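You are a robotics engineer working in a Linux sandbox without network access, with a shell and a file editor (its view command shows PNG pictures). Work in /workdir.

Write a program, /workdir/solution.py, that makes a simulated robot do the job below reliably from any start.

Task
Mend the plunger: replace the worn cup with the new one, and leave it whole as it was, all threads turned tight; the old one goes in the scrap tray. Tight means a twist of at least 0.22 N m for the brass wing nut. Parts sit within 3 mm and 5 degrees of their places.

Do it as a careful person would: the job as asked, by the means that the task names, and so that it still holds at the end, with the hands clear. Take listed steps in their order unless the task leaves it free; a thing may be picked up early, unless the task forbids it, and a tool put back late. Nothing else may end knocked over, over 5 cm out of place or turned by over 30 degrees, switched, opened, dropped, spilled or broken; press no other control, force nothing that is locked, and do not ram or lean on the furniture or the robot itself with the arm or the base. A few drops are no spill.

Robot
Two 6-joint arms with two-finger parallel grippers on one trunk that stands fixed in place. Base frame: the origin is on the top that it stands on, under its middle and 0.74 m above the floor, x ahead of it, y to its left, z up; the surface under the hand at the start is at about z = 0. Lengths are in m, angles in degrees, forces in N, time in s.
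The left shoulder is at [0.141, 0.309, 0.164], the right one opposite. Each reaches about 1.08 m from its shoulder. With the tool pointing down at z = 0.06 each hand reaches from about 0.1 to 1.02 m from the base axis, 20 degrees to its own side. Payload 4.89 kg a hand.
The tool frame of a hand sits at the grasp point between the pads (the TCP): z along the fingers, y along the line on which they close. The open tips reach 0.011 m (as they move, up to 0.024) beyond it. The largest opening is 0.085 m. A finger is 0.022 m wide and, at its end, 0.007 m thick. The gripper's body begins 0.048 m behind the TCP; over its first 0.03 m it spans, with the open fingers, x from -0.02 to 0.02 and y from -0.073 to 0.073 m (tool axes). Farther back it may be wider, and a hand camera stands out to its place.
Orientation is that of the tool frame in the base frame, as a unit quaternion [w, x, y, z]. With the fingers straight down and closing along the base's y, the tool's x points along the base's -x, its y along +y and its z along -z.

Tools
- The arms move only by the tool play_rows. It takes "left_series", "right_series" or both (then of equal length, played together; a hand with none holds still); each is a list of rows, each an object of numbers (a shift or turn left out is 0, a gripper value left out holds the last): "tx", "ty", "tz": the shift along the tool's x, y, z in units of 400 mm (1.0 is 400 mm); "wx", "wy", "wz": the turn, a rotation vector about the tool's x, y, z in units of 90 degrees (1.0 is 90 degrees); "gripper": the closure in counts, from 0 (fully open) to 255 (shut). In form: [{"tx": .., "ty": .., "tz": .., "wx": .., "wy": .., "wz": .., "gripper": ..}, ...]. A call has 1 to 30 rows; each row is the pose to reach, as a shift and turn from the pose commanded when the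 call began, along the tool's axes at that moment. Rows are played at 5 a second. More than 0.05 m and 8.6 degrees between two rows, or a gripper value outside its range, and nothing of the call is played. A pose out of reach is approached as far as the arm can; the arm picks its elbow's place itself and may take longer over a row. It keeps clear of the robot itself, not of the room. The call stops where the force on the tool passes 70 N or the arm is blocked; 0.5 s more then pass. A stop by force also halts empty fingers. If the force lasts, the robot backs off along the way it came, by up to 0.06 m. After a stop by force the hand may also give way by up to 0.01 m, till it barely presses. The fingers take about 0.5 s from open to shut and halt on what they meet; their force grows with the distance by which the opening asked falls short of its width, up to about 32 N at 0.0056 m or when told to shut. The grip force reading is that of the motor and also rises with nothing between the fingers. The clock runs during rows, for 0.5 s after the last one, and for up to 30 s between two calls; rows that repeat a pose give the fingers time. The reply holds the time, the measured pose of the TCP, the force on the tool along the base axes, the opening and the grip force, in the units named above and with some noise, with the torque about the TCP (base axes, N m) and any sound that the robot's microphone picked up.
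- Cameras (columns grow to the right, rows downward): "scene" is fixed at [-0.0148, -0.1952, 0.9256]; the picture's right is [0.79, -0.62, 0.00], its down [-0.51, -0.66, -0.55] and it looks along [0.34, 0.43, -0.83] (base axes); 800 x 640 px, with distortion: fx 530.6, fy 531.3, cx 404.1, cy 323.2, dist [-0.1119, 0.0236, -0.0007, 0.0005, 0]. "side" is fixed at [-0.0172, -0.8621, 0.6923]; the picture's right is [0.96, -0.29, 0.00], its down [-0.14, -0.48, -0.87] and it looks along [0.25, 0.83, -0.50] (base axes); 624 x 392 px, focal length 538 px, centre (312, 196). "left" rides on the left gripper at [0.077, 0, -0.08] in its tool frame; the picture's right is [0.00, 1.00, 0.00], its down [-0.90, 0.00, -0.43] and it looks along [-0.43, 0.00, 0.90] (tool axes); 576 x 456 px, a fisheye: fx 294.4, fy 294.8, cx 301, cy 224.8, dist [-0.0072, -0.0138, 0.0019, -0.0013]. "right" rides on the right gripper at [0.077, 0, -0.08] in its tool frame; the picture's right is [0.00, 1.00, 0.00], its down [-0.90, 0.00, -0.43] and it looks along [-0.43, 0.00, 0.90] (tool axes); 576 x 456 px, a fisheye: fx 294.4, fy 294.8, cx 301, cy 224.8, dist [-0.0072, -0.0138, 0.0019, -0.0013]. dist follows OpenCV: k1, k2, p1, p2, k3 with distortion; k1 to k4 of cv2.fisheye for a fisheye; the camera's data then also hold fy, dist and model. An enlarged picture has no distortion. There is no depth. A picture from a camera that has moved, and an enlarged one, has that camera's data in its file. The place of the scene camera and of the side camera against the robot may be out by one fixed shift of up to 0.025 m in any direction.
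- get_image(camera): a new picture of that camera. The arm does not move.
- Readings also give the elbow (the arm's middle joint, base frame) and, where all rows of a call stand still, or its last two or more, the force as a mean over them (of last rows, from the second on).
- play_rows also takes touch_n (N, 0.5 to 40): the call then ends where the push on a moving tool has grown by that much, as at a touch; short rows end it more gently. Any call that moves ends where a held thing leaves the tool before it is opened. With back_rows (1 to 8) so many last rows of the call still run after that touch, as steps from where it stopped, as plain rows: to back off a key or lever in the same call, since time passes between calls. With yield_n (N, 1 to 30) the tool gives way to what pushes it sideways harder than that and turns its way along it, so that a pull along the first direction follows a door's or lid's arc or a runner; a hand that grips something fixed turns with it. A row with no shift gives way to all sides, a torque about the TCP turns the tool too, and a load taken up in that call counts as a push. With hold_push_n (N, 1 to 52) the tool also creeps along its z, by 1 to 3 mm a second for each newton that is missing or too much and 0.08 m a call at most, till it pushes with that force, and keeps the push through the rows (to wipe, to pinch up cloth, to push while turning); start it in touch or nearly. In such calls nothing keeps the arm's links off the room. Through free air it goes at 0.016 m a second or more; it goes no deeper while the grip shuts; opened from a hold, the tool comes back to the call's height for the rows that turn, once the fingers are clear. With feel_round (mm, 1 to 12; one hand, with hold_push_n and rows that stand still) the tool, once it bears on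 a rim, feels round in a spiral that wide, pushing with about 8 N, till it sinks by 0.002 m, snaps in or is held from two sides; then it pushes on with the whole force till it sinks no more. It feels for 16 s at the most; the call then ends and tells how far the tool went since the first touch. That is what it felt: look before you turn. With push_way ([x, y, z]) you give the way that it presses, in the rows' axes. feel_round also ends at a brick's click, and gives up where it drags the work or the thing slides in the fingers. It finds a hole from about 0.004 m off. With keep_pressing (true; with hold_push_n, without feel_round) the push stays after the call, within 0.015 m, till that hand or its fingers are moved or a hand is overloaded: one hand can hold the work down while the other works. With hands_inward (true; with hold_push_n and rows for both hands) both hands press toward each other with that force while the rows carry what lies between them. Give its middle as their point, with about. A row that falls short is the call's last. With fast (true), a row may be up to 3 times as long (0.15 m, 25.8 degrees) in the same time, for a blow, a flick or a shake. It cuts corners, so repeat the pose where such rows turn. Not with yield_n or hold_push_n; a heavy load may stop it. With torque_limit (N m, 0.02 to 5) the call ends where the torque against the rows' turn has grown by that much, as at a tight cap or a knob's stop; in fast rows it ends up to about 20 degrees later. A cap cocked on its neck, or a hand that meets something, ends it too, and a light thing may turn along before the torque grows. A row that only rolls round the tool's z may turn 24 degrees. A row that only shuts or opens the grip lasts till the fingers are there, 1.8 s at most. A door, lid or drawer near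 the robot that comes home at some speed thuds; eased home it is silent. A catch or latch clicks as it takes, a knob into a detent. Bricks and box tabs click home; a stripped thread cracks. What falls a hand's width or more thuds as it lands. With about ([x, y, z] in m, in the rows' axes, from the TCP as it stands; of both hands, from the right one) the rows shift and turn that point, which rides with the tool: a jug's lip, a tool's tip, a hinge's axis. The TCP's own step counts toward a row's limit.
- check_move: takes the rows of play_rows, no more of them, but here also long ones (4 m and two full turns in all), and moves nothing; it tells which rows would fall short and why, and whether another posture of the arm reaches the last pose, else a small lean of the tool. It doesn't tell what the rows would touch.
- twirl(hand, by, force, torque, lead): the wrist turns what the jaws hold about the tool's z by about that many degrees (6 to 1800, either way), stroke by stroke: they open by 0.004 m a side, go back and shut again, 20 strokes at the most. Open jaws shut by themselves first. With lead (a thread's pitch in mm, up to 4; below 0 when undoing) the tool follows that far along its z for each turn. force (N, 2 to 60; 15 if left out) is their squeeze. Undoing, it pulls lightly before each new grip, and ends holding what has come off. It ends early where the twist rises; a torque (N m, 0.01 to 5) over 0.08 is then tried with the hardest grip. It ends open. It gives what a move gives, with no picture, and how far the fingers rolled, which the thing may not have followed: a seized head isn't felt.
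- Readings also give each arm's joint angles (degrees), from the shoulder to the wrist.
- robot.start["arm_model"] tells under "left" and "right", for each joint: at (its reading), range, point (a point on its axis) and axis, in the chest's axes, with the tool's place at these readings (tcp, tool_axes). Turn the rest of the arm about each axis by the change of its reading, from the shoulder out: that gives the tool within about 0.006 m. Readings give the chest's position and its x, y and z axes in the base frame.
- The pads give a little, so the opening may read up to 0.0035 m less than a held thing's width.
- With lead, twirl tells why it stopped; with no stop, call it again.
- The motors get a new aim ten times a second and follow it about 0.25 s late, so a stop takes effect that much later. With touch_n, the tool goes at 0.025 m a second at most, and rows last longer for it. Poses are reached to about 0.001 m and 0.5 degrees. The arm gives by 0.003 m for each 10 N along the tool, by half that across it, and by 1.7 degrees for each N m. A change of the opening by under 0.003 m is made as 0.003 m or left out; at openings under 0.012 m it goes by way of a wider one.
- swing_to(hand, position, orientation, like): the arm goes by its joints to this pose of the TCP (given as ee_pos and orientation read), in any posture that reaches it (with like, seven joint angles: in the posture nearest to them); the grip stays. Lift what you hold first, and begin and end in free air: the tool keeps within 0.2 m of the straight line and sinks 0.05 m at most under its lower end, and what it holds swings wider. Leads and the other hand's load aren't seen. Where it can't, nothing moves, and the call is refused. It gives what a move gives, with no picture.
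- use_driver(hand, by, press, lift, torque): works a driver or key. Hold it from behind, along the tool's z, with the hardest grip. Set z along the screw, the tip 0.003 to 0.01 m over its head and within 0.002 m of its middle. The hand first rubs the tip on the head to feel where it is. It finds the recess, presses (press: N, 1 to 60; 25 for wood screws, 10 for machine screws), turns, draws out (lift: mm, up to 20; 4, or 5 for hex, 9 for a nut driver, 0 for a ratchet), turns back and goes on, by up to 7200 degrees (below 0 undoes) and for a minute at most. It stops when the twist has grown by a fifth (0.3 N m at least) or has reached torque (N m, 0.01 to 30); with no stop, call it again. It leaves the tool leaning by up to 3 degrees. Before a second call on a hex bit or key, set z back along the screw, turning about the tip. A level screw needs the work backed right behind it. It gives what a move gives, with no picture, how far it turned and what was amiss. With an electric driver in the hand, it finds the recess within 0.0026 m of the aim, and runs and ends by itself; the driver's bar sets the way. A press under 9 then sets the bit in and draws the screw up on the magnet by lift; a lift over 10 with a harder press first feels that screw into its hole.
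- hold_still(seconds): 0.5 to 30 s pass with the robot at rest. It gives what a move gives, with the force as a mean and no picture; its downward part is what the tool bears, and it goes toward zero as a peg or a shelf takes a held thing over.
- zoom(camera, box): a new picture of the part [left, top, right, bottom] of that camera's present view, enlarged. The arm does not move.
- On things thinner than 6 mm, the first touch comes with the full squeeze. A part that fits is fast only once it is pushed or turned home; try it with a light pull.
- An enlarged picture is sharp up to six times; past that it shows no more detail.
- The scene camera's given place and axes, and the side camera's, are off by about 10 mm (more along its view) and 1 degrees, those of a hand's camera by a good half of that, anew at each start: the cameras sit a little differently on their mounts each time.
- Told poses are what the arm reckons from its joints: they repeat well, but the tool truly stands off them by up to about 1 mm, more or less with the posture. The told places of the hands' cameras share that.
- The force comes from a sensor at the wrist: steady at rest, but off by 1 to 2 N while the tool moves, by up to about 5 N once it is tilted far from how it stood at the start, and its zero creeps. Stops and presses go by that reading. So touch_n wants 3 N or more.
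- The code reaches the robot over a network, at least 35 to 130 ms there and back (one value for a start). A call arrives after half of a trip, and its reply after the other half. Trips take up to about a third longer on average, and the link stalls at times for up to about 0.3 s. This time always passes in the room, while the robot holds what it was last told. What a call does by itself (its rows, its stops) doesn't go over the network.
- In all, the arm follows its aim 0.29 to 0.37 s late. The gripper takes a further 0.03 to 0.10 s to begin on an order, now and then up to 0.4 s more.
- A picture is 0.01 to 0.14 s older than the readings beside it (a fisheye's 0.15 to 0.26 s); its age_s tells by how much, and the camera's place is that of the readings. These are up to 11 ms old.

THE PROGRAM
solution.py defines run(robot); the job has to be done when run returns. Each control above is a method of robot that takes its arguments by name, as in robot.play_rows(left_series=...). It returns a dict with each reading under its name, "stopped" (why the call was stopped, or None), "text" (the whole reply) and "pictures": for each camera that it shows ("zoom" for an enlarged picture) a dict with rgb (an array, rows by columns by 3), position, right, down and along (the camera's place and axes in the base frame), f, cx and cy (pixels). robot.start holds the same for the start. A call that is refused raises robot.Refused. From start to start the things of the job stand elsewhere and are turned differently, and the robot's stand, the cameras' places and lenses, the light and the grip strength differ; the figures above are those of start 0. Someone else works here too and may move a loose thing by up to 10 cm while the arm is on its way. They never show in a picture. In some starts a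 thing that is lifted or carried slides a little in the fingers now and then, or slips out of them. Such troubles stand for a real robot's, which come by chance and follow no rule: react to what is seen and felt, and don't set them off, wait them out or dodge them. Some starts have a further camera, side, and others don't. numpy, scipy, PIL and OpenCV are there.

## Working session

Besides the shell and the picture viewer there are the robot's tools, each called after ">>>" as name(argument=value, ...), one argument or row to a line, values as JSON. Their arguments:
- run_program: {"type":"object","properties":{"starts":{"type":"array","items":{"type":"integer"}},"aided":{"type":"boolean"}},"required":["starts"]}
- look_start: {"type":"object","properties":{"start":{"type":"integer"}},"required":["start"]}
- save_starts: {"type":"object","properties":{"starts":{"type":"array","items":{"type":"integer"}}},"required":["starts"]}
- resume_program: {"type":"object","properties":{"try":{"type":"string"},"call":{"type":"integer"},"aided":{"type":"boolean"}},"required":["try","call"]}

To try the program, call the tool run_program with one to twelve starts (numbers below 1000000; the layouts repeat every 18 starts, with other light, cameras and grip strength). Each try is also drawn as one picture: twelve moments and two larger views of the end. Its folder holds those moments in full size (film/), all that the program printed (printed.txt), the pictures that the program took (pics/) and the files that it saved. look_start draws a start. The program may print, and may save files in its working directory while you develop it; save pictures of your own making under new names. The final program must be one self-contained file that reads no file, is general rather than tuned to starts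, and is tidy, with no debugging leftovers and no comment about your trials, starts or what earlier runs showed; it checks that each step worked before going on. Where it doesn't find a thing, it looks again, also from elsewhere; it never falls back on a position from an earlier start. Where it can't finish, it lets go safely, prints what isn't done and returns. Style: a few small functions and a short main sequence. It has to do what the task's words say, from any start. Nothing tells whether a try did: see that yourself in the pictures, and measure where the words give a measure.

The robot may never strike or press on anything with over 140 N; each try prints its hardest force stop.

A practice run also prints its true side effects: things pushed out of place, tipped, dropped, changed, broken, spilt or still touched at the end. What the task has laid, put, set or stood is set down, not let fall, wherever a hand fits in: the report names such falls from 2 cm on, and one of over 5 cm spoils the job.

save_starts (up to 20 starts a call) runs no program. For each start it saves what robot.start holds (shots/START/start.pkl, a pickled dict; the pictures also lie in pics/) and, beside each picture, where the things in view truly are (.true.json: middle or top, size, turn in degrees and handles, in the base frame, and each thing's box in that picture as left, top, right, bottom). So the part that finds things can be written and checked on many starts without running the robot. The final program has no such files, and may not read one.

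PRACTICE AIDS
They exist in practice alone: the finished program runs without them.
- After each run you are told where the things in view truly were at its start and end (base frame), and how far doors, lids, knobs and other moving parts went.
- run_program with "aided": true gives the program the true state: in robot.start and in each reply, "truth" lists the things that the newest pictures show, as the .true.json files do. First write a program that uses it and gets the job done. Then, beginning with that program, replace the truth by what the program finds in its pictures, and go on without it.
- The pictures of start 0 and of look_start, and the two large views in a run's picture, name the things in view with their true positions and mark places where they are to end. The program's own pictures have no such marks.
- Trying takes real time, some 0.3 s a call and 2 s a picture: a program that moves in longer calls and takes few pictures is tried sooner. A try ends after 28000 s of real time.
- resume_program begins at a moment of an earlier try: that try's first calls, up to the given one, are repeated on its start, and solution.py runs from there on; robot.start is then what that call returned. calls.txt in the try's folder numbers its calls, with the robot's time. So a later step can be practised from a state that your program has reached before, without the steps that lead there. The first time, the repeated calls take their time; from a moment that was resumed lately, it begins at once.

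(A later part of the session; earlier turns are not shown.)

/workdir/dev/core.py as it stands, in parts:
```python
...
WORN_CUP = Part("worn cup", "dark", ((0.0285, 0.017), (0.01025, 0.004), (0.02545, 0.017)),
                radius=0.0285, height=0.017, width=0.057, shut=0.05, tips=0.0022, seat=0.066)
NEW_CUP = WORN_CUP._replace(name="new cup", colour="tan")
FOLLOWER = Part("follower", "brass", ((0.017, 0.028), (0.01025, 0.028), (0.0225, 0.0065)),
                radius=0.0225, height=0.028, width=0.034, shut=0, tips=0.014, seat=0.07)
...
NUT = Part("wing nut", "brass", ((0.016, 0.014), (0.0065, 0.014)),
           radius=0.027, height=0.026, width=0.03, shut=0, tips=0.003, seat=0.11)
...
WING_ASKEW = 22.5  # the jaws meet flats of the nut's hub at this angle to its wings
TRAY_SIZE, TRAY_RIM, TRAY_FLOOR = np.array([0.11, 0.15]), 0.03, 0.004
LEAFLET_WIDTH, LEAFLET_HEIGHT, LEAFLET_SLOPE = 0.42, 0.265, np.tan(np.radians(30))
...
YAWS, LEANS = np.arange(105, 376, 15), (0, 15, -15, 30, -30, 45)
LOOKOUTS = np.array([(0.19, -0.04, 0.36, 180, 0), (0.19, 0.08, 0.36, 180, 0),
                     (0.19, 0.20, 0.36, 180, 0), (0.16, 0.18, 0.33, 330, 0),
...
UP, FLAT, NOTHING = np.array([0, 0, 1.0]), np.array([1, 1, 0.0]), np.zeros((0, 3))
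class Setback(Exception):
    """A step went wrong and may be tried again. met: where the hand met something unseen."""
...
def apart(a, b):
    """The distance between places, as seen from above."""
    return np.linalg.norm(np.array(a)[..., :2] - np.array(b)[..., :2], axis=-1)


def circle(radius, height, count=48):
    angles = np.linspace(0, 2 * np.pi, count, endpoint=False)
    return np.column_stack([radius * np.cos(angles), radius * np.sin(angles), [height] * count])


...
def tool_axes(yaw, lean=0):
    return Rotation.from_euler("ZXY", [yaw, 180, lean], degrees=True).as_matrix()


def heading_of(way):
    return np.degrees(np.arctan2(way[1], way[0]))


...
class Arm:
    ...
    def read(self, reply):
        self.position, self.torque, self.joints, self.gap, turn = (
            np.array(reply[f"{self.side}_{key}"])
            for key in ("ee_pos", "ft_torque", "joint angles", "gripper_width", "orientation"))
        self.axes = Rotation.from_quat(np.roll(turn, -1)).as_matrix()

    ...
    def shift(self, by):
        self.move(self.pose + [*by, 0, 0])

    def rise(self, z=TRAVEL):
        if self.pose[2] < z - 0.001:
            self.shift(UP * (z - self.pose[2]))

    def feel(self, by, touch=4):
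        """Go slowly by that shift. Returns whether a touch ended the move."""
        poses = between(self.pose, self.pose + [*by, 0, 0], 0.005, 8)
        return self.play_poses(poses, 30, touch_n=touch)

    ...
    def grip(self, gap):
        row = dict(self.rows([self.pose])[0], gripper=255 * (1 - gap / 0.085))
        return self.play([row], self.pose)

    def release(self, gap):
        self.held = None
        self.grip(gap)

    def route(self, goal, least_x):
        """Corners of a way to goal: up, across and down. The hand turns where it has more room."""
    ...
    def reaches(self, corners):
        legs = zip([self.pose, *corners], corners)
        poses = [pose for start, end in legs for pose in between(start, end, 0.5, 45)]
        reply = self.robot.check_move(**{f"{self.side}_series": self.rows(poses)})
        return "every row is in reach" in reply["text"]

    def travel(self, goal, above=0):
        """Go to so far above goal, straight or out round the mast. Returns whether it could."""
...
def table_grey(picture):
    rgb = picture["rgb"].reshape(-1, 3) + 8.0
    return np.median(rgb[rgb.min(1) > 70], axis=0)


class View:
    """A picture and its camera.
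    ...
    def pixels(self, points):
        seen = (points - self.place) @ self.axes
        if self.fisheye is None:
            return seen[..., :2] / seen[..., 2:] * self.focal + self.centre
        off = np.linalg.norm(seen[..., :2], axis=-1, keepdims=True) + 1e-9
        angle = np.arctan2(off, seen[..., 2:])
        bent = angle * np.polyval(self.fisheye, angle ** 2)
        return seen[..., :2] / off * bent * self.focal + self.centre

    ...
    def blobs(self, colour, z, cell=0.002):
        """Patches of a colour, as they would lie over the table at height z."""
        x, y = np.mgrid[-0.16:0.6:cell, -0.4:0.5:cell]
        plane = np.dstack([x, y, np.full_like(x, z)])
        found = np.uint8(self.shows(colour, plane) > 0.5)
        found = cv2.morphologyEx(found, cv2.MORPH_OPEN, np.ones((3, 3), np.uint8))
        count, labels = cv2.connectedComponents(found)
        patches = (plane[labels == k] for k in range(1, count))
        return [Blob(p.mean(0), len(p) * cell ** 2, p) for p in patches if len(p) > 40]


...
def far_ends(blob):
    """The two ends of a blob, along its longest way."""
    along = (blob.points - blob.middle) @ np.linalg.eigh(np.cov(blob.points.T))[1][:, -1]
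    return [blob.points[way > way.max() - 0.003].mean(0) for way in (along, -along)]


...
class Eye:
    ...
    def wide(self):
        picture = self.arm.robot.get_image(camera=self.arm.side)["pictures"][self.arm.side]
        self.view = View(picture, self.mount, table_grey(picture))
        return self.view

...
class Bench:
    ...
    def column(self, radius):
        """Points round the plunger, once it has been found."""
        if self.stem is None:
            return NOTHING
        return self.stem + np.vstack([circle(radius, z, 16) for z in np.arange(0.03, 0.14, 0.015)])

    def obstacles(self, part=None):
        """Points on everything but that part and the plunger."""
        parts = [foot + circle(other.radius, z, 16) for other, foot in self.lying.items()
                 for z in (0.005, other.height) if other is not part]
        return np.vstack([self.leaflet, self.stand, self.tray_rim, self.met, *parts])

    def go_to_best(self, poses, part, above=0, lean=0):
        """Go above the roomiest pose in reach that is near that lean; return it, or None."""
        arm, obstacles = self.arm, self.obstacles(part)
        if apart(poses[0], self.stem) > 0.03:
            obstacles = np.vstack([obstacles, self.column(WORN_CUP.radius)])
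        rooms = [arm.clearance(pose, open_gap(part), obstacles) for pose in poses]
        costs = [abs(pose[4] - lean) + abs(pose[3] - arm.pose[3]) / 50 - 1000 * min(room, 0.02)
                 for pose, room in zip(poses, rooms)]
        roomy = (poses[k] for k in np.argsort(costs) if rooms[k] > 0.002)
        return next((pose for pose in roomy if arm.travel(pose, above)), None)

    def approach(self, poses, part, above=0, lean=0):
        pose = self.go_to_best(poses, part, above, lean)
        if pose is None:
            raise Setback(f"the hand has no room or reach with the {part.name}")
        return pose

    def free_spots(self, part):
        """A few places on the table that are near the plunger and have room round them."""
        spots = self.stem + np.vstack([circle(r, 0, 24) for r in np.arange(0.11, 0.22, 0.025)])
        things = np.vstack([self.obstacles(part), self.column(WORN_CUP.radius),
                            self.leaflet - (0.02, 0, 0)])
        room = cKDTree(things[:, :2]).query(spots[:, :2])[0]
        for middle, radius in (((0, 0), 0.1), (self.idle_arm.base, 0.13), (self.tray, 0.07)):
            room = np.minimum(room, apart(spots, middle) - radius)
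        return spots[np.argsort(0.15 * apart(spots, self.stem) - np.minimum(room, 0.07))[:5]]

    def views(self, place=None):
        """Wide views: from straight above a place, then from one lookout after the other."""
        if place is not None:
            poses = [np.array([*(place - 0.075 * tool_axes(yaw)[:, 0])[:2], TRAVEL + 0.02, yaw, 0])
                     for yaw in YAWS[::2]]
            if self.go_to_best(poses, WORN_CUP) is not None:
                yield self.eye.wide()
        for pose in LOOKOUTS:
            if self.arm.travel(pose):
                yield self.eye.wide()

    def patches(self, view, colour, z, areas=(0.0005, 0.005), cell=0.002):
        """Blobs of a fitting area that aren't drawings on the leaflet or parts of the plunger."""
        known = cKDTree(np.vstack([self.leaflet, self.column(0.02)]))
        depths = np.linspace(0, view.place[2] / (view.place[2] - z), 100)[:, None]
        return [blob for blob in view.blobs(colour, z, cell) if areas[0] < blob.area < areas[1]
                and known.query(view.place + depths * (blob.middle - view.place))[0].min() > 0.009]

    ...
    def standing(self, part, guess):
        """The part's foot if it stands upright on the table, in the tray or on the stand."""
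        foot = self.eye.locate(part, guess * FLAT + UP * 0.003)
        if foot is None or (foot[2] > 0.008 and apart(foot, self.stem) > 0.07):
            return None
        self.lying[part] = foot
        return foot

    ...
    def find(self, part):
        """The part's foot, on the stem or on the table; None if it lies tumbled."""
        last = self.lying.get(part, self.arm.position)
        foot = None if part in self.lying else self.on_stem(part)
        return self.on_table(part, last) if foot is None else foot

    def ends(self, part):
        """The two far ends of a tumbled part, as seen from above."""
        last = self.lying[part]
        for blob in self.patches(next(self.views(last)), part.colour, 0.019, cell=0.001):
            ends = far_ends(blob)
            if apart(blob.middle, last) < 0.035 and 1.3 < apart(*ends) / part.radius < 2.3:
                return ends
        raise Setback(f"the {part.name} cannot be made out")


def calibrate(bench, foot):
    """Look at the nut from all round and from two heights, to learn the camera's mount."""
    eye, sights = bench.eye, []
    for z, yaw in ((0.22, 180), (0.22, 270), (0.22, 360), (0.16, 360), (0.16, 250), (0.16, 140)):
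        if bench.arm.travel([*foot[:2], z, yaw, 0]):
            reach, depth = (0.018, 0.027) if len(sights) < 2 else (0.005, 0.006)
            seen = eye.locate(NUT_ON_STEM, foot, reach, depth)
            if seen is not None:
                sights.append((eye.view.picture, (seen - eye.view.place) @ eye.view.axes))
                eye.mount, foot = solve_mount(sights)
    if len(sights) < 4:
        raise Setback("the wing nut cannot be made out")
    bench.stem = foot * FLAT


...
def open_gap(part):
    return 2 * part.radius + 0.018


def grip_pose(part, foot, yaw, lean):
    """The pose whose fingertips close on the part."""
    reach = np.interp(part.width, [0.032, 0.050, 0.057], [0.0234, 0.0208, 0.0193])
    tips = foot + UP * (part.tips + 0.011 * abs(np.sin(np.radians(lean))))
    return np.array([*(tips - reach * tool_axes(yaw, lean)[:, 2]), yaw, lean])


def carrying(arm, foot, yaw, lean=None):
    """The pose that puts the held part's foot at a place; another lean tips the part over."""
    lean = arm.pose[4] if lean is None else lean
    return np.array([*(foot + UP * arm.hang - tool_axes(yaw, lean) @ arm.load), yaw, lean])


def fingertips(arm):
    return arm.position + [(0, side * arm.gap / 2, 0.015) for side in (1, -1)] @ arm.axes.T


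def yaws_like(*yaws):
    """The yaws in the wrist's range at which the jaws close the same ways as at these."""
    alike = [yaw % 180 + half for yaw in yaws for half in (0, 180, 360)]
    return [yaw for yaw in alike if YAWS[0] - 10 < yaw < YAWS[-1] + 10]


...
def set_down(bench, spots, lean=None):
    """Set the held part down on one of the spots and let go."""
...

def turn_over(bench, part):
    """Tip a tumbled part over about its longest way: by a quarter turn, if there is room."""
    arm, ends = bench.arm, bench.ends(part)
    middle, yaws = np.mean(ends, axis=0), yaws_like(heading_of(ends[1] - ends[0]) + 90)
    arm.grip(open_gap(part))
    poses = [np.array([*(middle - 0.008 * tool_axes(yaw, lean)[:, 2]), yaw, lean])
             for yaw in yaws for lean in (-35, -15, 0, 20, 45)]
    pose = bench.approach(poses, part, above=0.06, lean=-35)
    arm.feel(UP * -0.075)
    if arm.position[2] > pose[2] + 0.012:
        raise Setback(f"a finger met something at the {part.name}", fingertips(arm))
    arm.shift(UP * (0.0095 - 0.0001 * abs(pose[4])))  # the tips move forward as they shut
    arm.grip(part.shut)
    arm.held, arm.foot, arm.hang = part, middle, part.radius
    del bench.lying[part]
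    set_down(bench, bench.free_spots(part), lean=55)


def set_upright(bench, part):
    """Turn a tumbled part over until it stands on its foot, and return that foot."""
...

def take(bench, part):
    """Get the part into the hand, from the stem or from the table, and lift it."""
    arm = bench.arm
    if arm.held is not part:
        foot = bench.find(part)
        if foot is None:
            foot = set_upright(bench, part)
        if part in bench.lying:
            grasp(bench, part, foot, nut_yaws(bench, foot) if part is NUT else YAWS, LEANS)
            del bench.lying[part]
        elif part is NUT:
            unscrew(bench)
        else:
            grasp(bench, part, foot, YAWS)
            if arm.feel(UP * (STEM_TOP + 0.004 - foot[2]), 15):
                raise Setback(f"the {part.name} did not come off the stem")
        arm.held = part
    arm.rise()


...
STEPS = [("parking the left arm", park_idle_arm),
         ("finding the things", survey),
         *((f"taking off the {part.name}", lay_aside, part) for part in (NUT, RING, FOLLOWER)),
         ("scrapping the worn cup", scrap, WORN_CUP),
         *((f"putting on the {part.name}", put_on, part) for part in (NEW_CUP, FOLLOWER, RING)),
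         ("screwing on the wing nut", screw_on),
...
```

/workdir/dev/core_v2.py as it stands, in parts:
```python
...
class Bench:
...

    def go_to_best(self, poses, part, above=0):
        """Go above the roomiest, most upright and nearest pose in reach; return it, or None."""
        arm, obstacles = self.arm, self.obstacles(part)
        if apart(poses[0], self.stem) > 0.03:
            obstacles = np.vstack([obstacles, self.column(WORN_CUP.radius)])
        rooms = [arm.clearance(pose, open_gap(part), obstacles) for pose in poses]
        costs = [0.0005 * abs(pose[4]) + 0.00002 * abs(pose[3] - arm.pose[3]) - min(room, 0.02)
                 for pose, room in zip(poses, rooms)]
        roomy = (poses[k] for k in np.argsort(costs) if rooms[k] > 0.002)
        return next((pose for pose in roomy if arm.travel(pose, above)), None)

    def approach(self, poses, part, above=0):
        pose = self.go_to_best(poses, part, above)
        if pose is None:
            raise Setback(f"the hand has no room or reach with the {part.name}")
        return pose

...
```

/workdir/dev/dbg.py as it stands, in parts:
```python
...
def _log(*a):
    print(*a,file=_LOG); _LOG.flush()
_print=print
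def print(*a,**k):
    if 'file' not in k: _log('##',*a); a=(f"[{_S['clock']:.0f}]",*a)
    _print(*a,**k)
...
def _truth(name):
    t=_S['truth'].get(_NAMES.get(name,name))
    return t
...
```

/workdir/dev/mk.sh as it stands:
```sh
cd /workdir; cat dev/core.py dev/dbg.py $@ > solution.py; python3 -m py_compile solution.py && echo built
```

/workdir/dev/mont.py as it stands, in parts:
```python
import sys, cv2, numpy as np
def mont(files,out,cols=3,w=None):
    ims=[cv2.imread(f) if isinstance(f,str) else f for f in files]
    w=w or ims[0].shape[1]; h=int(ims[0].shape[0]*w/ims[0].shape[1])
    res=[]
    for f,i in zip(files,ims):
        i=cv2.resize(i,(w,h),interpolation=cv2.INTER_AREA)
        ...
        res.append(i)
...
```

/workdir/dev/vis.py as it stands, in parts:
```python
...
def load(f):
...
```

View /tmp/m.png

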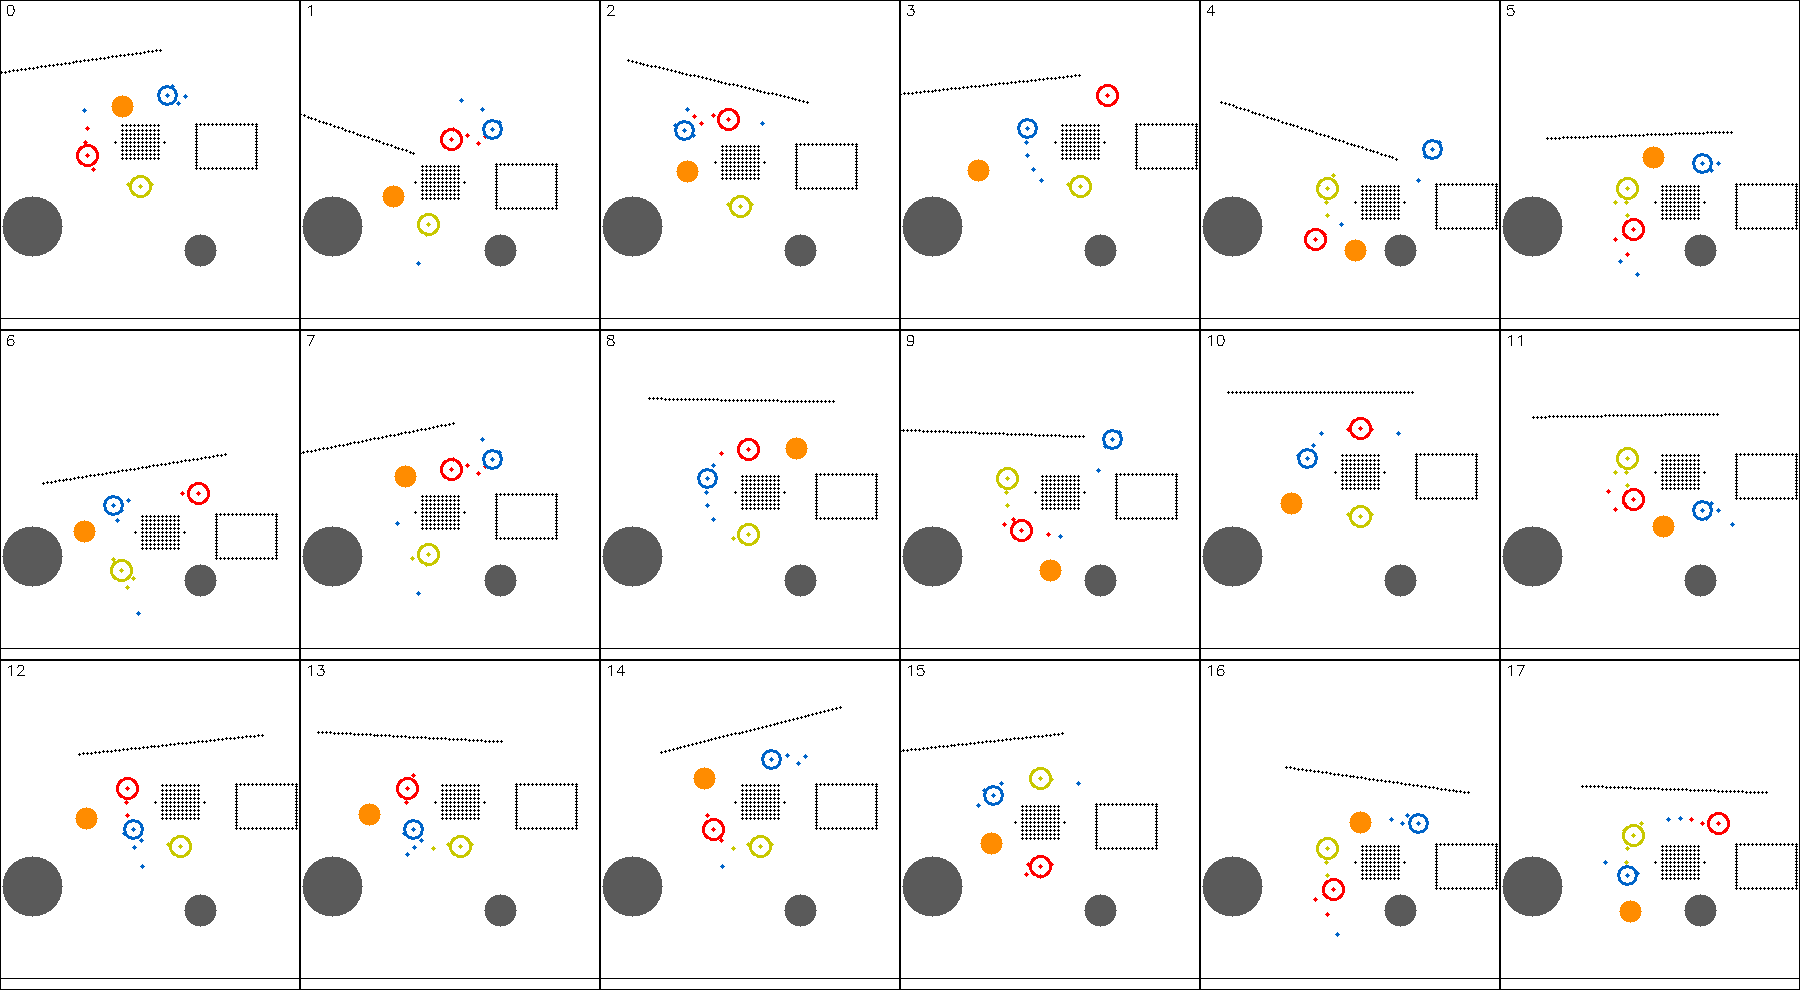

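```bash
cd /workdir && cat > dev/x_reach.py <<'E'

def _reach(bench):
    arm=bench.arm
    arm.travel(np.array([0.22,0.1,0.25,285,0.]))
    for x in np.arange(0.16,-0.15,-0.04):
        row=[]
        for y in np.arange(0.36,-0.13,-0.04):
            if np.hypot(x,y)<0.06 or apart((x,y),bench.idle_arm.base)<0.1: row.append(' #'); continue
            n=0
            for yaw in YAWS[::2]:
                g=np.array([x,y,0.025,yaw,0.])
                n+=any(arm.reaches(arm.route(g,lx)) for lx in(-1,0.2))
            row.append(f'{n:2d}')
        _print(f'{x:5.2f}',*row)
STEPS[1:]=[("reach",_reach)]
E
bash dev/mk.sh dev/x_reach.py
```

```text
built
```

>>> run_program(
  starts=[132],
  aided=true,
)

```text
start 132: the program ran to its end; ended at 149 s after 1319 calls; force stops 0; side effects: none; picture: runs/015_start132/film.png
truly, at the start (base frame, m): new cup middle [0.122, 0.29, 0.009], turned -164.0 degrees; brass follower middle [0.12, 0.1, 0.084], turned -90.0 degrees; red valve ring middle [0.12, 0.1, 0.104], turned -90.0 degrees; brass wing nut middle [0.12, 0.1, 0.123], turned -90.0 degrees; worn cup middle [0.12, 0.1, 0.075], turned -90.0 degrees; scrap top [0.11, -0.115, 0.004], turned -90.0 degrees
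truly, at the end (base frame, m): new cup middle [0.122, 0.29, 0.009], turned -164.0 degrees; brass follower middle [0.12, 0.1, 0.084], turned -90.0 degrees; red valve ring middle [0.12, 0.1, 0.104], turned -90.0 degrees; brass wing nut middle [0.12, 0.1, 0.123], turned -90.0 degrees; worn cup middle [0.12, 0.1, 0.075], turned -90.0 degrees; scrap top [0.11, -0.115, 0.004], turned -90.0 degrees; leaflet middle [0.375, 0.175, 0.133], turned -81.0 degrees; scrap tray middle [0.11, -0.115, 0.015], turned -90.0 degrees
 0.16  0  0  5 10 10 10 10 10 10 10 10 10 10
 0.12  #  0  3 10 10 10 10 10 10 10 10 10 10
 0.08  #  0  2 10 10 10 10 10  3  2  4 10 10
 0.04  #  0  2 10 10 10  0  2  #  #  #  3 10
-0.00  #  0  4 10 10  0  0  0  #  #  #  2 10
-0.04  0  3  8 10 10  0  0  0  #  #  #  2 10
-0.08  4 10 10 10 10  0  0  0  0  0  0  2 10
-0.12 10 10 10 10 10  0  0  0  0  0  0  2 10
[14] The plunger is mended.
```

```bash
cd /workdir && for d in runs/007_start* runs/010_start* runs/012_start* runs/014_start*; do grep -B2 "is not where it was" $d/log.txt 2>/dev/null | grep FIT | sed -E "s|^ *FIT|${d:5}|" | cut -c1-150; done; grep -E "put_on/take/grasp/feel" runs/014_start130/log.txt | head -2 | cut -c1-140; grep -E "put_on/take/grasp/feel" runs/014_start135/log.txt | head -2 | cut -c1-140
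cat > dev/x_reach.py <<'E'

def _reach(bench):
    arm=bench.arm
    arm.travel(np.array([0.22,0.1,0.25,285,0.]))
    for x in np.arange(0.20,-0.11,-0.04):
        row=[]
        for y in np.arange(0.40,-0.01,-0.04):
            if np.hypot(x,y)<0.065 or apart((x,y),bench.idle_arm.base)<0.12: row.append('  #'); continue
            if x>0.1 and y<0.26: row.append('  0'); continue
            got='  -'
            for lean in (0,15,-15,30,-30,45,55):
                if any(arm.reaches(arm.route(grip_pose(NEW_CUP,np.array([x,y,0]),yaw,lean),lx)) for yaw in YAWS[::2] for lx in(0.2,)):
                    got=f'{lean:3d}'; break
            row.append(got)
        _print(f'{x:5.2f}',*row)
STEPS[1:]=[("reach",_reach)]
E
bash dev/mk.sh dev/x_reach.py
```

```text
010_start105 worn cup guess=[0.2189 0.1489 0.0662] -> None TRUE [0.219 0.149 0.066] tilt=0 yaw=-90.0
012_start106 valve ring guess=[ 0.1532  0.1787 -0.    ] -> None TRUE [0.228 0.165 0.   ] tilt=0 yaw=-77.0
012_start108 follower guess=[0.152  0.082  0.0001] -> None TRUE [0.063 0.103 0.   ] tilt=0 yaw=-90.0
012_start110 follower guess=[ 0.288   0.2682 -0.0003] -> None TRUE [0.364 0.263 0.   ] tilt=0 yaw=-103.0
012_start111 new cup guess=[0.1981 0.3018 0.0012] -> None TRUE [0.127 0.252 0.   ] tilt=1 yaw=108.0
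012_start116 follower guess=[ 0.3501  0.1351 -0.0014] -> None TRUE [0.375 0.058 0.   ] tilt=0 yaw=-89.0
014_start127 valve ring guess=[0.039  0.1867 0.0001] -> None TRUE [-0.003  0.1    0.   ] tilt=0 yaw=-96.0
014_start130 valve ring guess=[0.1864 0.1657 0.0002] -> None TRUE [0.202 0.237 0.   ] tilt=0 yaw=-91.0
014_start132 wing nut guess=[-0.0321  0.2513 -0.0244] -> None TRUE [-0.029  0.24  -0.01 ] tilt=90 yaw=28.0
014_start134 new cup guess=[0.3276 0.0098 0.0013] -> None TRUE [ 0.315 -0.081  0.   ] tilt=1 yaw=13.0
014_start135 new cup guess=[0.0225 0.125  0.0022] -> None TRUE [-0.039  0.155  0.   ] tilt=0 yaw=-140.0
#245 [264.5] put_on/take/grasp/feel p=[-0.0024, 0.1153, 0.0252] yaw=269.9 lean=14.9 F=[-1.2, -0.5, 0.2] Tz=0.07 w=0.0756 g=0.0 
#247 [265.5] put_on/take/grasp/feel p=[-0.0024, 0.1153, 0.0254] yaw=269.9 lean=14.9 F=[-1.1, -0.3, 0.3] Tz=0.06 w=0.0756 g=0.1 
#293 [281.6] put_on/take/grasp/feel p=[-0.0427, 0.1583, 0.0253] yaw=330.3 lean=15.1 F=[-0.8, 0.6, -0.1] Tz=-0.01 w=0.0752 g=0.1 
#295 [282.7] put_on/take/grasp/feel p=[-0.0427, 0.1569, 0.0243] yaw=330.3 lean=15.1 F=[-1.0, 0.9, 0.2] Tz=-0.03 w=0.0752 g=0.1 
built
```

>>> run_program(
  starts=[132],
  aided=true,
)

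```text
start 132: the program ran to its end; ended at 76 s after 604 calls; force stops 0; side effects: none; picture: runs/016_start132/film.png
truly, at the start (base frame, m): new cup middle [0.122, 0.29, 0.009], turned -164.0 degrees; brass follower middle [0.12, 0.1, 0.084], turned -90.0 degrees; red valve ring middle [0.12, 0.1, 0.104], turned -90.0 degrees; brass wing nut middle [0.12, 0.1, 0.123], turned -90.0 degrees; worn cup middle [0.12, 0.1, 0.075], turned -90.0 degrees; scrap top [0.11, -0.115, 0.004], turned -90.0 degrees
truly, at the end (base frame, m): new cup middle [0.122, 0.29, 0.009], turned -164.0 degrees; brass follower middle [0.12, 0.1, 0.084], turned -90.0 degrees; red valve ring middle [0.12, 0.1, 0.104], turned -90.0 degrees; brass wing nut middle [0.12, 0.1, 0.123], turned -90.0 degrees; worn cup middle [0.12, 0.1, 0.075], turned -90.0 degrees; scrap top [0.11, -0.115, 0.004], turned -90.0 degrees; leaflet middle [0.375, 0.175, 0.133], turned -81.0 degrees; scrap tray middle [0.11, -0.115, 0.015], turned -90.0 degrees
 0.20 -15  15  15   0   0   0   0   0   0   0   0
 0.16   #   #  15   0   0   0   0   0   0   0   0
 0.12   #   #   #   0   0   0   0   0   0   0   0
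 0.08   #   #   #   0   0   0   0   0   0   0   0
 0.04   #   #   #   0   0   0   0  15   0   #   #
-0.00   #   #   #   0   0   0  15  15  30   #   #
-0.04   #   # -15   0   0   0  15  15  30   #   #
-0.08   - -30  15   0   0   0  15  15  30  45   -
[14] The plunger is mended.
```

```bash
cd /workdir && python3 - <<'E'
p='dev/core.py'; s=open(p).read()
def rep(a,b):
    global s
    assert s.count(a)==1,(s.count(a),a)
    s=s.replace(a,b)
def cut(a,b,new):
    global s
    i=s.index(a); j=s.index(b,i); s=s[:i]+new+s[j:]
rep("        angle = np.arctan2(off, seen[..., 2:])\n","        angle = np.minimum(np.arctan2(off, seen[..., 2:]), 1.5)\n")
rep('''        found = cv2.morphologyEx(found, cv2.MORPH_OPEN, np.ones((3, 3), np.uint8))
''','''        for operation, size in ((cv2.MORPH_OPEN, 3), (cv2.MORPH_CLOSE, 5)):
            found = cv2.morphologyEx(found, operation, np.ones((size, size), np.uint8))
''')
rep('''    def go_to_best(self, poses, part, above=0, lean=0):
        """Go above the roomiest pose in reach that is near that lean; return it, or None."""
''','''    def go_to_best(self, poses, part, above=0):
        """Go above the most upright, roomiest and nearest pose in reach; return it, or None."""
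''')
rep("abs(pose[4] - lean) + abs","abs(pose[4]) + abs")
rep('''    def approach(self, poses, part, above=0, lean=0):
        pose = self.go_to_best(poses, part, above, lean)
''','''    def approach(self, poses, part, above=0):
        pose = self.go_to_best(poses, part, above)
''')
rep("areas=(0.0005, 0.005), cell=0.002):","areas=(0.0003, 0.005)):")
rep("view.blobs(colour, z, cell) if","view.blobs(colour, z) if")
rep("        if foot is None or (foot[2] > 0.008 and apart(foot, self.stem) > 0.07):\n",
    "        if foot is None or not -0.008 < foot[2] < (0.008 if apart(foot, self.stem) > 0.07 else 0.03):\n")
cut('    def ends(self, part):','def calibrate','''    def attitude(self, part):
        """The middle of a tumbled part, and the heading from its foot to its top."""
        last = self.lying[part]
        for view in self.views(last):
            for blob in self.patches(view, part.colour, TUMBLED_MIDDLE):
                ends = far_ends(blob)
                if apart(blob.middle, last) < 0.035 and apart(*ends) < 2.3 * part.radius:
                    middle, across = np.mean(ends, axis=0), np.cross(UP, ends[1] - ends[0])
                    to_wide_end = np.copysign(1, across @ (middle - blob.middle)) * across
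                    return middle, heading_of(-to_wide_end if part is FOLLOWER else to_wide_end)
        raise Setback(f"the {part.name} cannot be made out")


''')
rep("TRAY_SIZE, TRAY_RIM","TUMBLED_MIDDLE = 0.019  # about so high is the middle of a part that lies on its side\nTRAY_SIZE, TRAY_RIM")
rep("LOOKOUTS = np","TIPPINGS = (-35, 55), (50, -35), (-15, 55), (20, -35), (0, 55), (-15, -35), (30, 55)  # leans\nLOOKOUTS = np")
cut('def turn_over','def take','''def reach_for_tumbled(bench, part, middle, top):
    """Go above a grip that can raise the part's top. Returns it, and the lean that does so."""
    for (lean, last_lean), yaw in product(TIPPINGS, yaws_like(top)):
        pose = np.array([*(middle - 0.008 * tool_axes(yaw, lean)[:, 2]), yaw, lean])
        raises_top = (last_lean - lean) * np.cos(np.radians(yaw - top)) > 0
        if raises_top and bench.go_to_best([pose], part, above=0.06) is not None:
            return pose, last_lean
    raise Setback(f"the hand has no room or reach at the {part.name}")


def turn_over(bench, part):
    """Take a tumbled part by its far ends and set it down tipped over, by up to a quarter turn."""
    arm, (middle, top) = bench.arm, bench.attitude(part)
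    arm.grip(open_gap(part))
    pose, last_lean = reach_for_tumbled(bench, part, middle, top)
    arm.feel(UP * -0.075)
    if arm.position[2] > pose[2] + 0.012:
        raise Setback(f"a finger met something at the {part.name}", fingertips(arm))
    arm.shift(UP * (0.0095 - 0.0001 * abs(pose[4])))  # the tips move forward as they shut
    arm.grip(part.shut)
    arm.held, arm.foot, arm.hang = part, middle, part.radius
    del bench.lying[part]
    set_down(bench, bench.free_spots(part), last_lean)


def find_upright(bench, part):
    """The part's foot. If it lies tumbled, it is turned over until it stands."""
    for _ in range(5):
        foot = bench.find(part)
        if foot is not None:
            return foot
        turn_over(bench, part)
    raise Setback(f"the {part.name} will not stand upright")


''')
rep('''        foot = bench.find(part)
        if foot is None:
            foot = set_upright(bench, part)
        if part in bench.lying:''','''        foot = find_upright(bench, part)
        if part in bench.lying:''')
cut('    def free_spots','    def views','''    def free_spots(self, part):
        """A few places on the table with room round them, near the plunger and not far back."""
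        spots = self.stem + np.vstack([circle(r, 0, 24) for r in np.arange(0.11, 0.24, 0.025)])
        things = np.vstack([self.obstacles(part), self.column(WORN_CUP.radius),
                            self.leaflet - (0.02, 0, 0)])
        room = cKDTree(things[:, :2]).query(spots[:, :2])[0]
        for middle, radius in (((0, 0), 0.1), (self.idle_arm.base, 0.13), (self.tray, 0.07)):
            room = np.minimum(room, apart(spots, middle) - radius)
        remote = 0.15 * apart(spots, self.stem) + 0.3 * np.maximum(0.13 - spots[:, 0], 0)
        return spots[np.argsort(remote - np.minimum(room, 0.07))[:5]]

''')
open(p,'w').write(s)
E
awk 'length>100{print FILENAME": "FNR}' dev/core.py; python3 /tmp/spots.py >/dev/null
cat > /tmp/v2.py <<'E'
import sys,glob,re; sys.path.insert(0,'dev')
import numpy as np, cv2
import core
from core import *
from vis import load
np.set_printoptions(precision=4,suppress=True,linewidth=200)
def go(d,place,colour,sel=slice(None)):
    L=open(d+'/log.txt').read()
    mount=np.array([float(x) for x in re.findall(r'MOUNT \[(.*?)\]',L)[-1].split()])
    for f in sorted(glob.glob(d+'/pics/*_right.png'))[sel]:
        p=load(f)
        for k in('position','right','down','along'): p[k]=np.array(p[k])
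        v=View(p,mount,table_grey(p))
        for b in v.blobs(colour,0.019):
            if apart(b.middle,place)<0.03:
                e=far_ends(b); m=np.mean(e,0); ac=np.cross(UP,e[1]-e[0]); off=ac@(m-b.middle)/np.linalg.norm(ac)
                print(f[-14:],'off-axis',round(float(apart(v.place,place)),3),m[:2],round(b.area,5),round(float(apart(*e)),3),'wide end',round(heading_of(np.sign(off)*ac)),round(abs(off),4))
go('runs/014_start132',(-0.029,0.24),'brass',slice(-9,None))
print(); go('runs/014_start132',(-0.059,0.18),'brass')
print(); go('runs/014_start132',(0.062,0.216),'brass')
print(); go('runs/014_start126',(0.138,0.184),'brass')
print(); go('runs/013_start120',(0.179,0.004),'brass')
print(); go('runs/013_start119',(0.169,0.042),'tan')
E
python3 /tmp/v2.py; ls runs/014_start126/pics/*right.png | tail -8
```

```text
dev/core.py: 544
/767_right.png off-axis 0.008 [-0.0286  0.2362] 0.00032 0.025 wide end 117 0.0006
/769_right.png off-axis 0.008 [-0.0286  0.2362] 0.00032 0.025 wide end 117 0.0006
/774_right.png off-axis 0.306 [-0.0272  0.2439] 0.00125 0.05 wide end 146 0.0059
/779_right.png off-axis 0.206 [-0.026  0.246] 0.00097 0.045 wide end 145 0.0052
/783_right.png off-axis 0.142 [-0.019   0.2476] 0.00046 0.031 wide end 163 0.0018
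/788_right.png off-axis 0.277 [-0.0272  0.2459] 0.00095 0.04 wide end 138 0.006
/792_right.png off-axis 0.482 [-0.0191  0.2431] 0.00145 0.048 wide end -9 0.0011
/798_right.png off-axis 0.452 [-0.0242  0.2446] 0.0012 0.046 wide end 153 0.0039
/804_right.png off-axis 0.009 [-0.029   0.2362] 0.00032 0.025 wide end 116 0.0009

/345_right.png off-axis 0.25 [-0.0517  0.1737] 0.00046 0.029 wide end 153 0.0025
/349_right.png off-axis 0.195 [-0.06    0.1781] 0.00065 0.038 wide end -178 0.0071
/355_right.png off-axis 0.272 [-0.0526  0.1804] 0.00053 0.035 wide end -166 0.0024
/367_right.png off-axis 0.29 [-0.0584  0.1799] 0.00087 0.042 wide end 173 0.0063
/371_right.png off-axis 0.461 [-0.0499  0.1757] 0.00057 0.027 wide end 137 0.003
/377_right.png off-axis 0.433 [-0.0503  0.1767] 0.00042 0.026 wide end 156 0.0028
/383_right.png off-axis 0.002 [-0.0588  0.1797] 0.0007 0.045 wide end -155 0.0035

/437_right.png off-axis 0.008 [0.0512 0.2203] 0.00091 0.04 wide end 95 0.0005
/518_right.png off-axis 0.071 [0.0668 0.2152] 0.00115 0.048 wide end -16 0.0051
/524_right.png off-axis 0.006 [0.0635 0.2151] 0.00112 0.047 wide end -13 0.0041

/212_right.png off-axis 0.321 [0.1426 0.1846] 0.0014 0.058 wide end 13 0.0007
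/218_right.png off-axis 0.282 [0.1416 0.1821] 0.00116 0.05 wide end 4 0.0005
/219_right.png off-axis 0.282 [0.1409 0.1813] 0.00117 0.051 wide end -178 0.0005
/243_right.png off-axis 0.215 [0.137  0.1848] 0.00131 0.048 wide end 176 0.0068
/267_right.png off-axis 0.217 [0.1379 0.1849] 0.00129 0.048 wide end 179 0.0058
/290_right.png off-axis 0.216 [0.1368 0.186 ] 0.00129 0.05 wide end -180 0.0065
/311_right.png off-axis 0.188 [0.1392 0.1821] 0.00085 0.05 wide end 179 0.0037
/321_right.png off-axis 0.226 [0.136  0.1769] 0.00089 0.036 wide end -4 0.0001

/207_right.png off-axis 0.193 [ 0.179  -0.0062] 0.00177 0.052 wide end 19 0.0005
/215_right.png off-axis 0.165 [ 0.1758 -0.0061] 0.00179 0.049 wide end -179 0.0001
/222_right.png off-axis 0.178 [ 0.1796 -0.0069] 0.00122 0.047 wide end -177 0.0048
/225_right.png off-axis 0.29 [0.1737 0.0032] 0.00218 0.06 wide end -7 0.0008
/249_right.png off-axis 0.31 [0.1723 0.0021] 0.00218 0.062 wide end 174 0.0008
/254_right.png off-axis 0.002 [ 0.1746 -0.0046] 0.00131 0.04 wide end -105 0.0007
/294_right.png off-axis 0.087 [0.1797 0.004 ] 0.00153 0.042 wide end -142 0.0018
/299_right.png off-axis 0.008 [0.1835 0.0017] 0.00104 0.037 wide end -46 0.0067
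/342_right.png off-axis 0.087 [ 0.1736 -0.0028] 0.00136 0.042 wide end -158 0.0021
/347_right.png off-axis 0.133 [0.1707 0.002 ] 0.00166 0.045 wide end 179 0.0001
/369_right.png off-axis 0.129 [ 0.169 -0.001] 0.00164 0.046 wide end -126 0.0001
/375_right.png off-axis 0.127 [0.1696 0.0016] 0.00159 0.045 wide end -160 0.0002
/397_right.png off-axis 0.105 [ 0.169 -0.001] 0.00154 0.043 wide end -128 0.0006
/402_right.png off-axis 0.129 [0.1705 0.0019] 0.00162 0.046 wide end 16 0.0004
/424_right.png off-axis 0.105 [ 0.1688 -0.0004] 0.00154 0.044 wide end -130 0.0003
/426_right.png off-axis 0.105 [ 0.1688 -0.0004] 0.00156 0.044 wide end -130 0.0005
/448_right.png off-axis 0.032 [ 0.1744 -0.001 ] 0.00135 0.04 wide end 16 0.0003

/243_right.png off-axis 0.068 [0.1662 0.0463] 0.00165 0.055 wide end 133 0.0013
/248_right.png off-axis 0.002 [0.1694 0.0417] 0.0011 0.054 wide end 135 0.001
runs/014_start126/pics/218_right.png
runs/014_start126/pics/219_right.png
runs/014_start126/pics/243_right.png
runs/014_start126/pics/267_right.png
runs/014_start126/pics/290_right.png
runs/014_start126/pics/311_right.png
runs/014_start126/pics/316_right.png
runs/014_start126/pics/321_right.png
```

View /tmp/m.png

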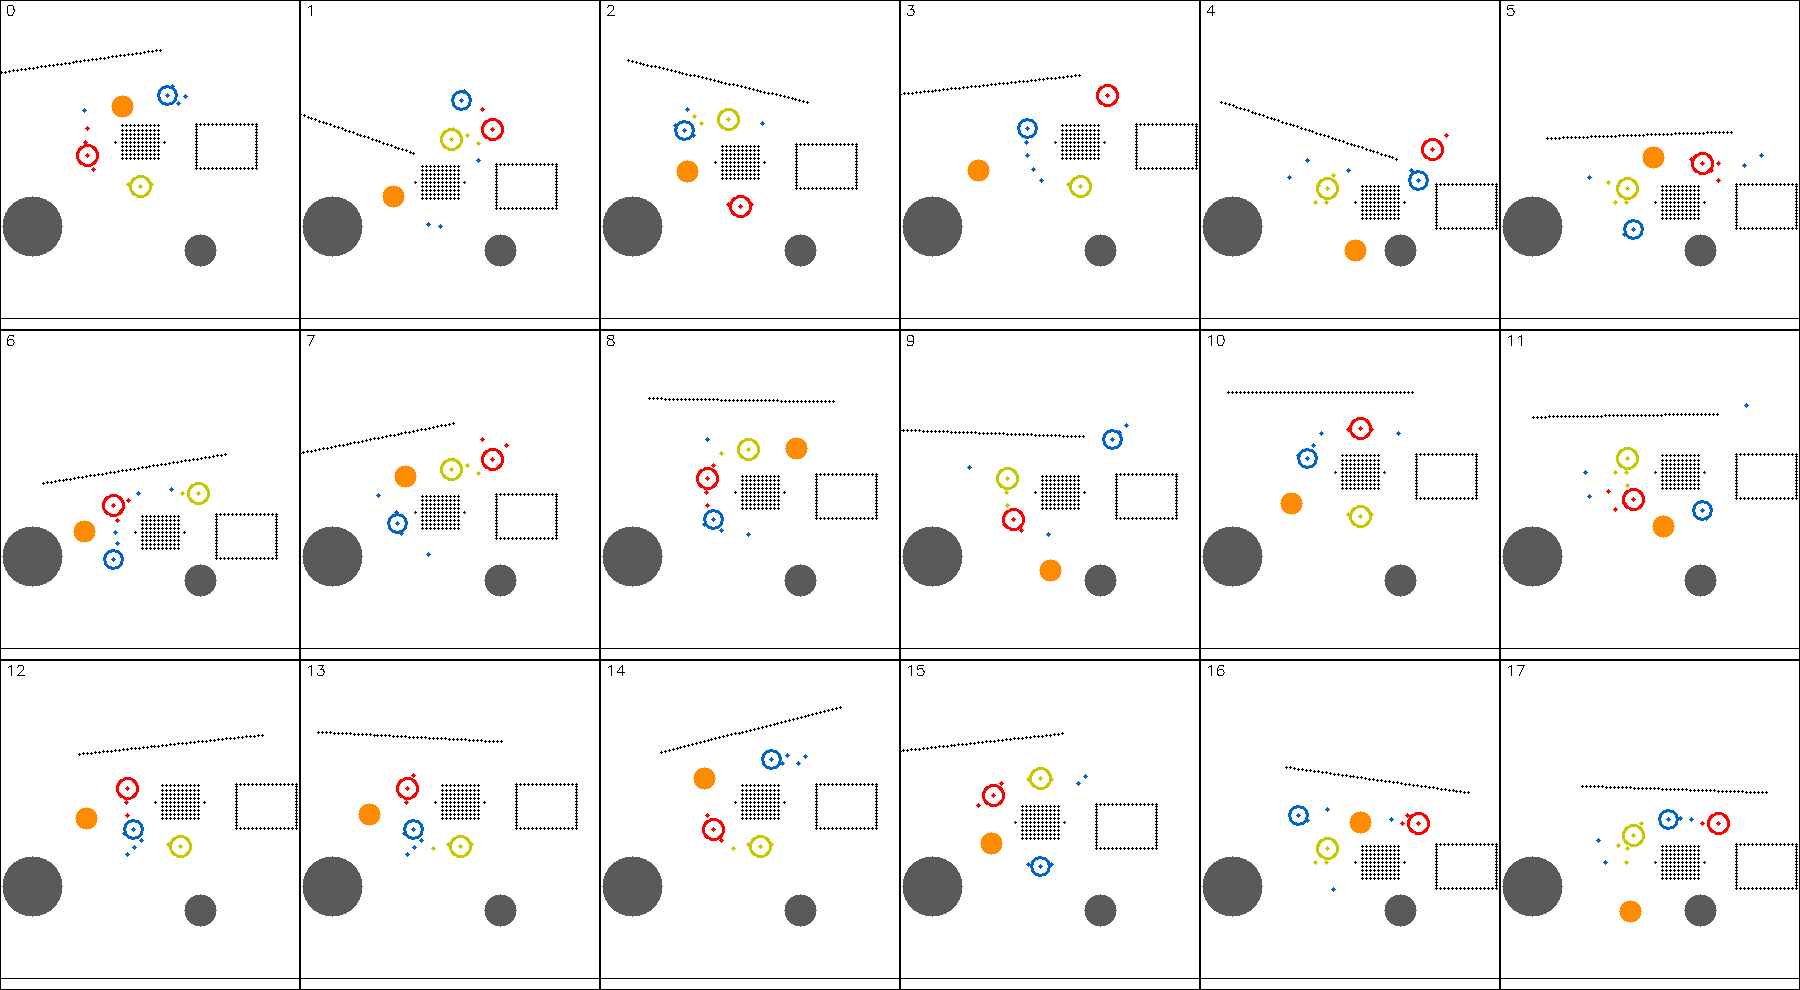

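```bash
cd /workdir && python3 - <<'E'
p='dev/core.py'; s=open(p).read()
a='''        if foot is None or not -0.008 < foot[2] < (0.008 if apart(foot, self.stem) > 0.07 else 0.03):
'''
b='''        highest = 0.03 if apart(guess, self.stem) < 0.07 else 0.008
        if foot is None or not -0.008 < foot[2] < highest:
'''
assert a in s; open(p,'w').write(s.replace(a,b))
E
cat > dev/x_drop.py <<'E'

def _drop(bench,part):
    rng=np.random.default_rng(int(abs(bench.stem[0]*1e7+bench.stem[1]*1e8))+len(part.name))
    arm=bench.arm; take(bench,part)
    lean=55
    poses=[carrying(arm,s,y,lean) for s in bench.free_spots(part) for y in YAWS]
    bench.approach(poses,part,above=rng.uniform(0.06,0.16))
    arm.release(open_gap(part)); arm.rise()
    bench.eye.wide()
    t=_truth(part.name); _log('## DROPPED',part.name,t and (t['tilt'],t['centre']))
_S2=[]
for st in STEPS:
    if st[1] is put_on: _S2.append(("dropping",_drop,st[2]))
    if st[1] is screw_on: _S2+= [("dropping",_drop,NUT),("starting the nut",start_thread)]; break
    _S2.append(st)
STEPS[:]=_S2
E
bash dev/mk.sh dev/x_drop.py
```

```text
built
```

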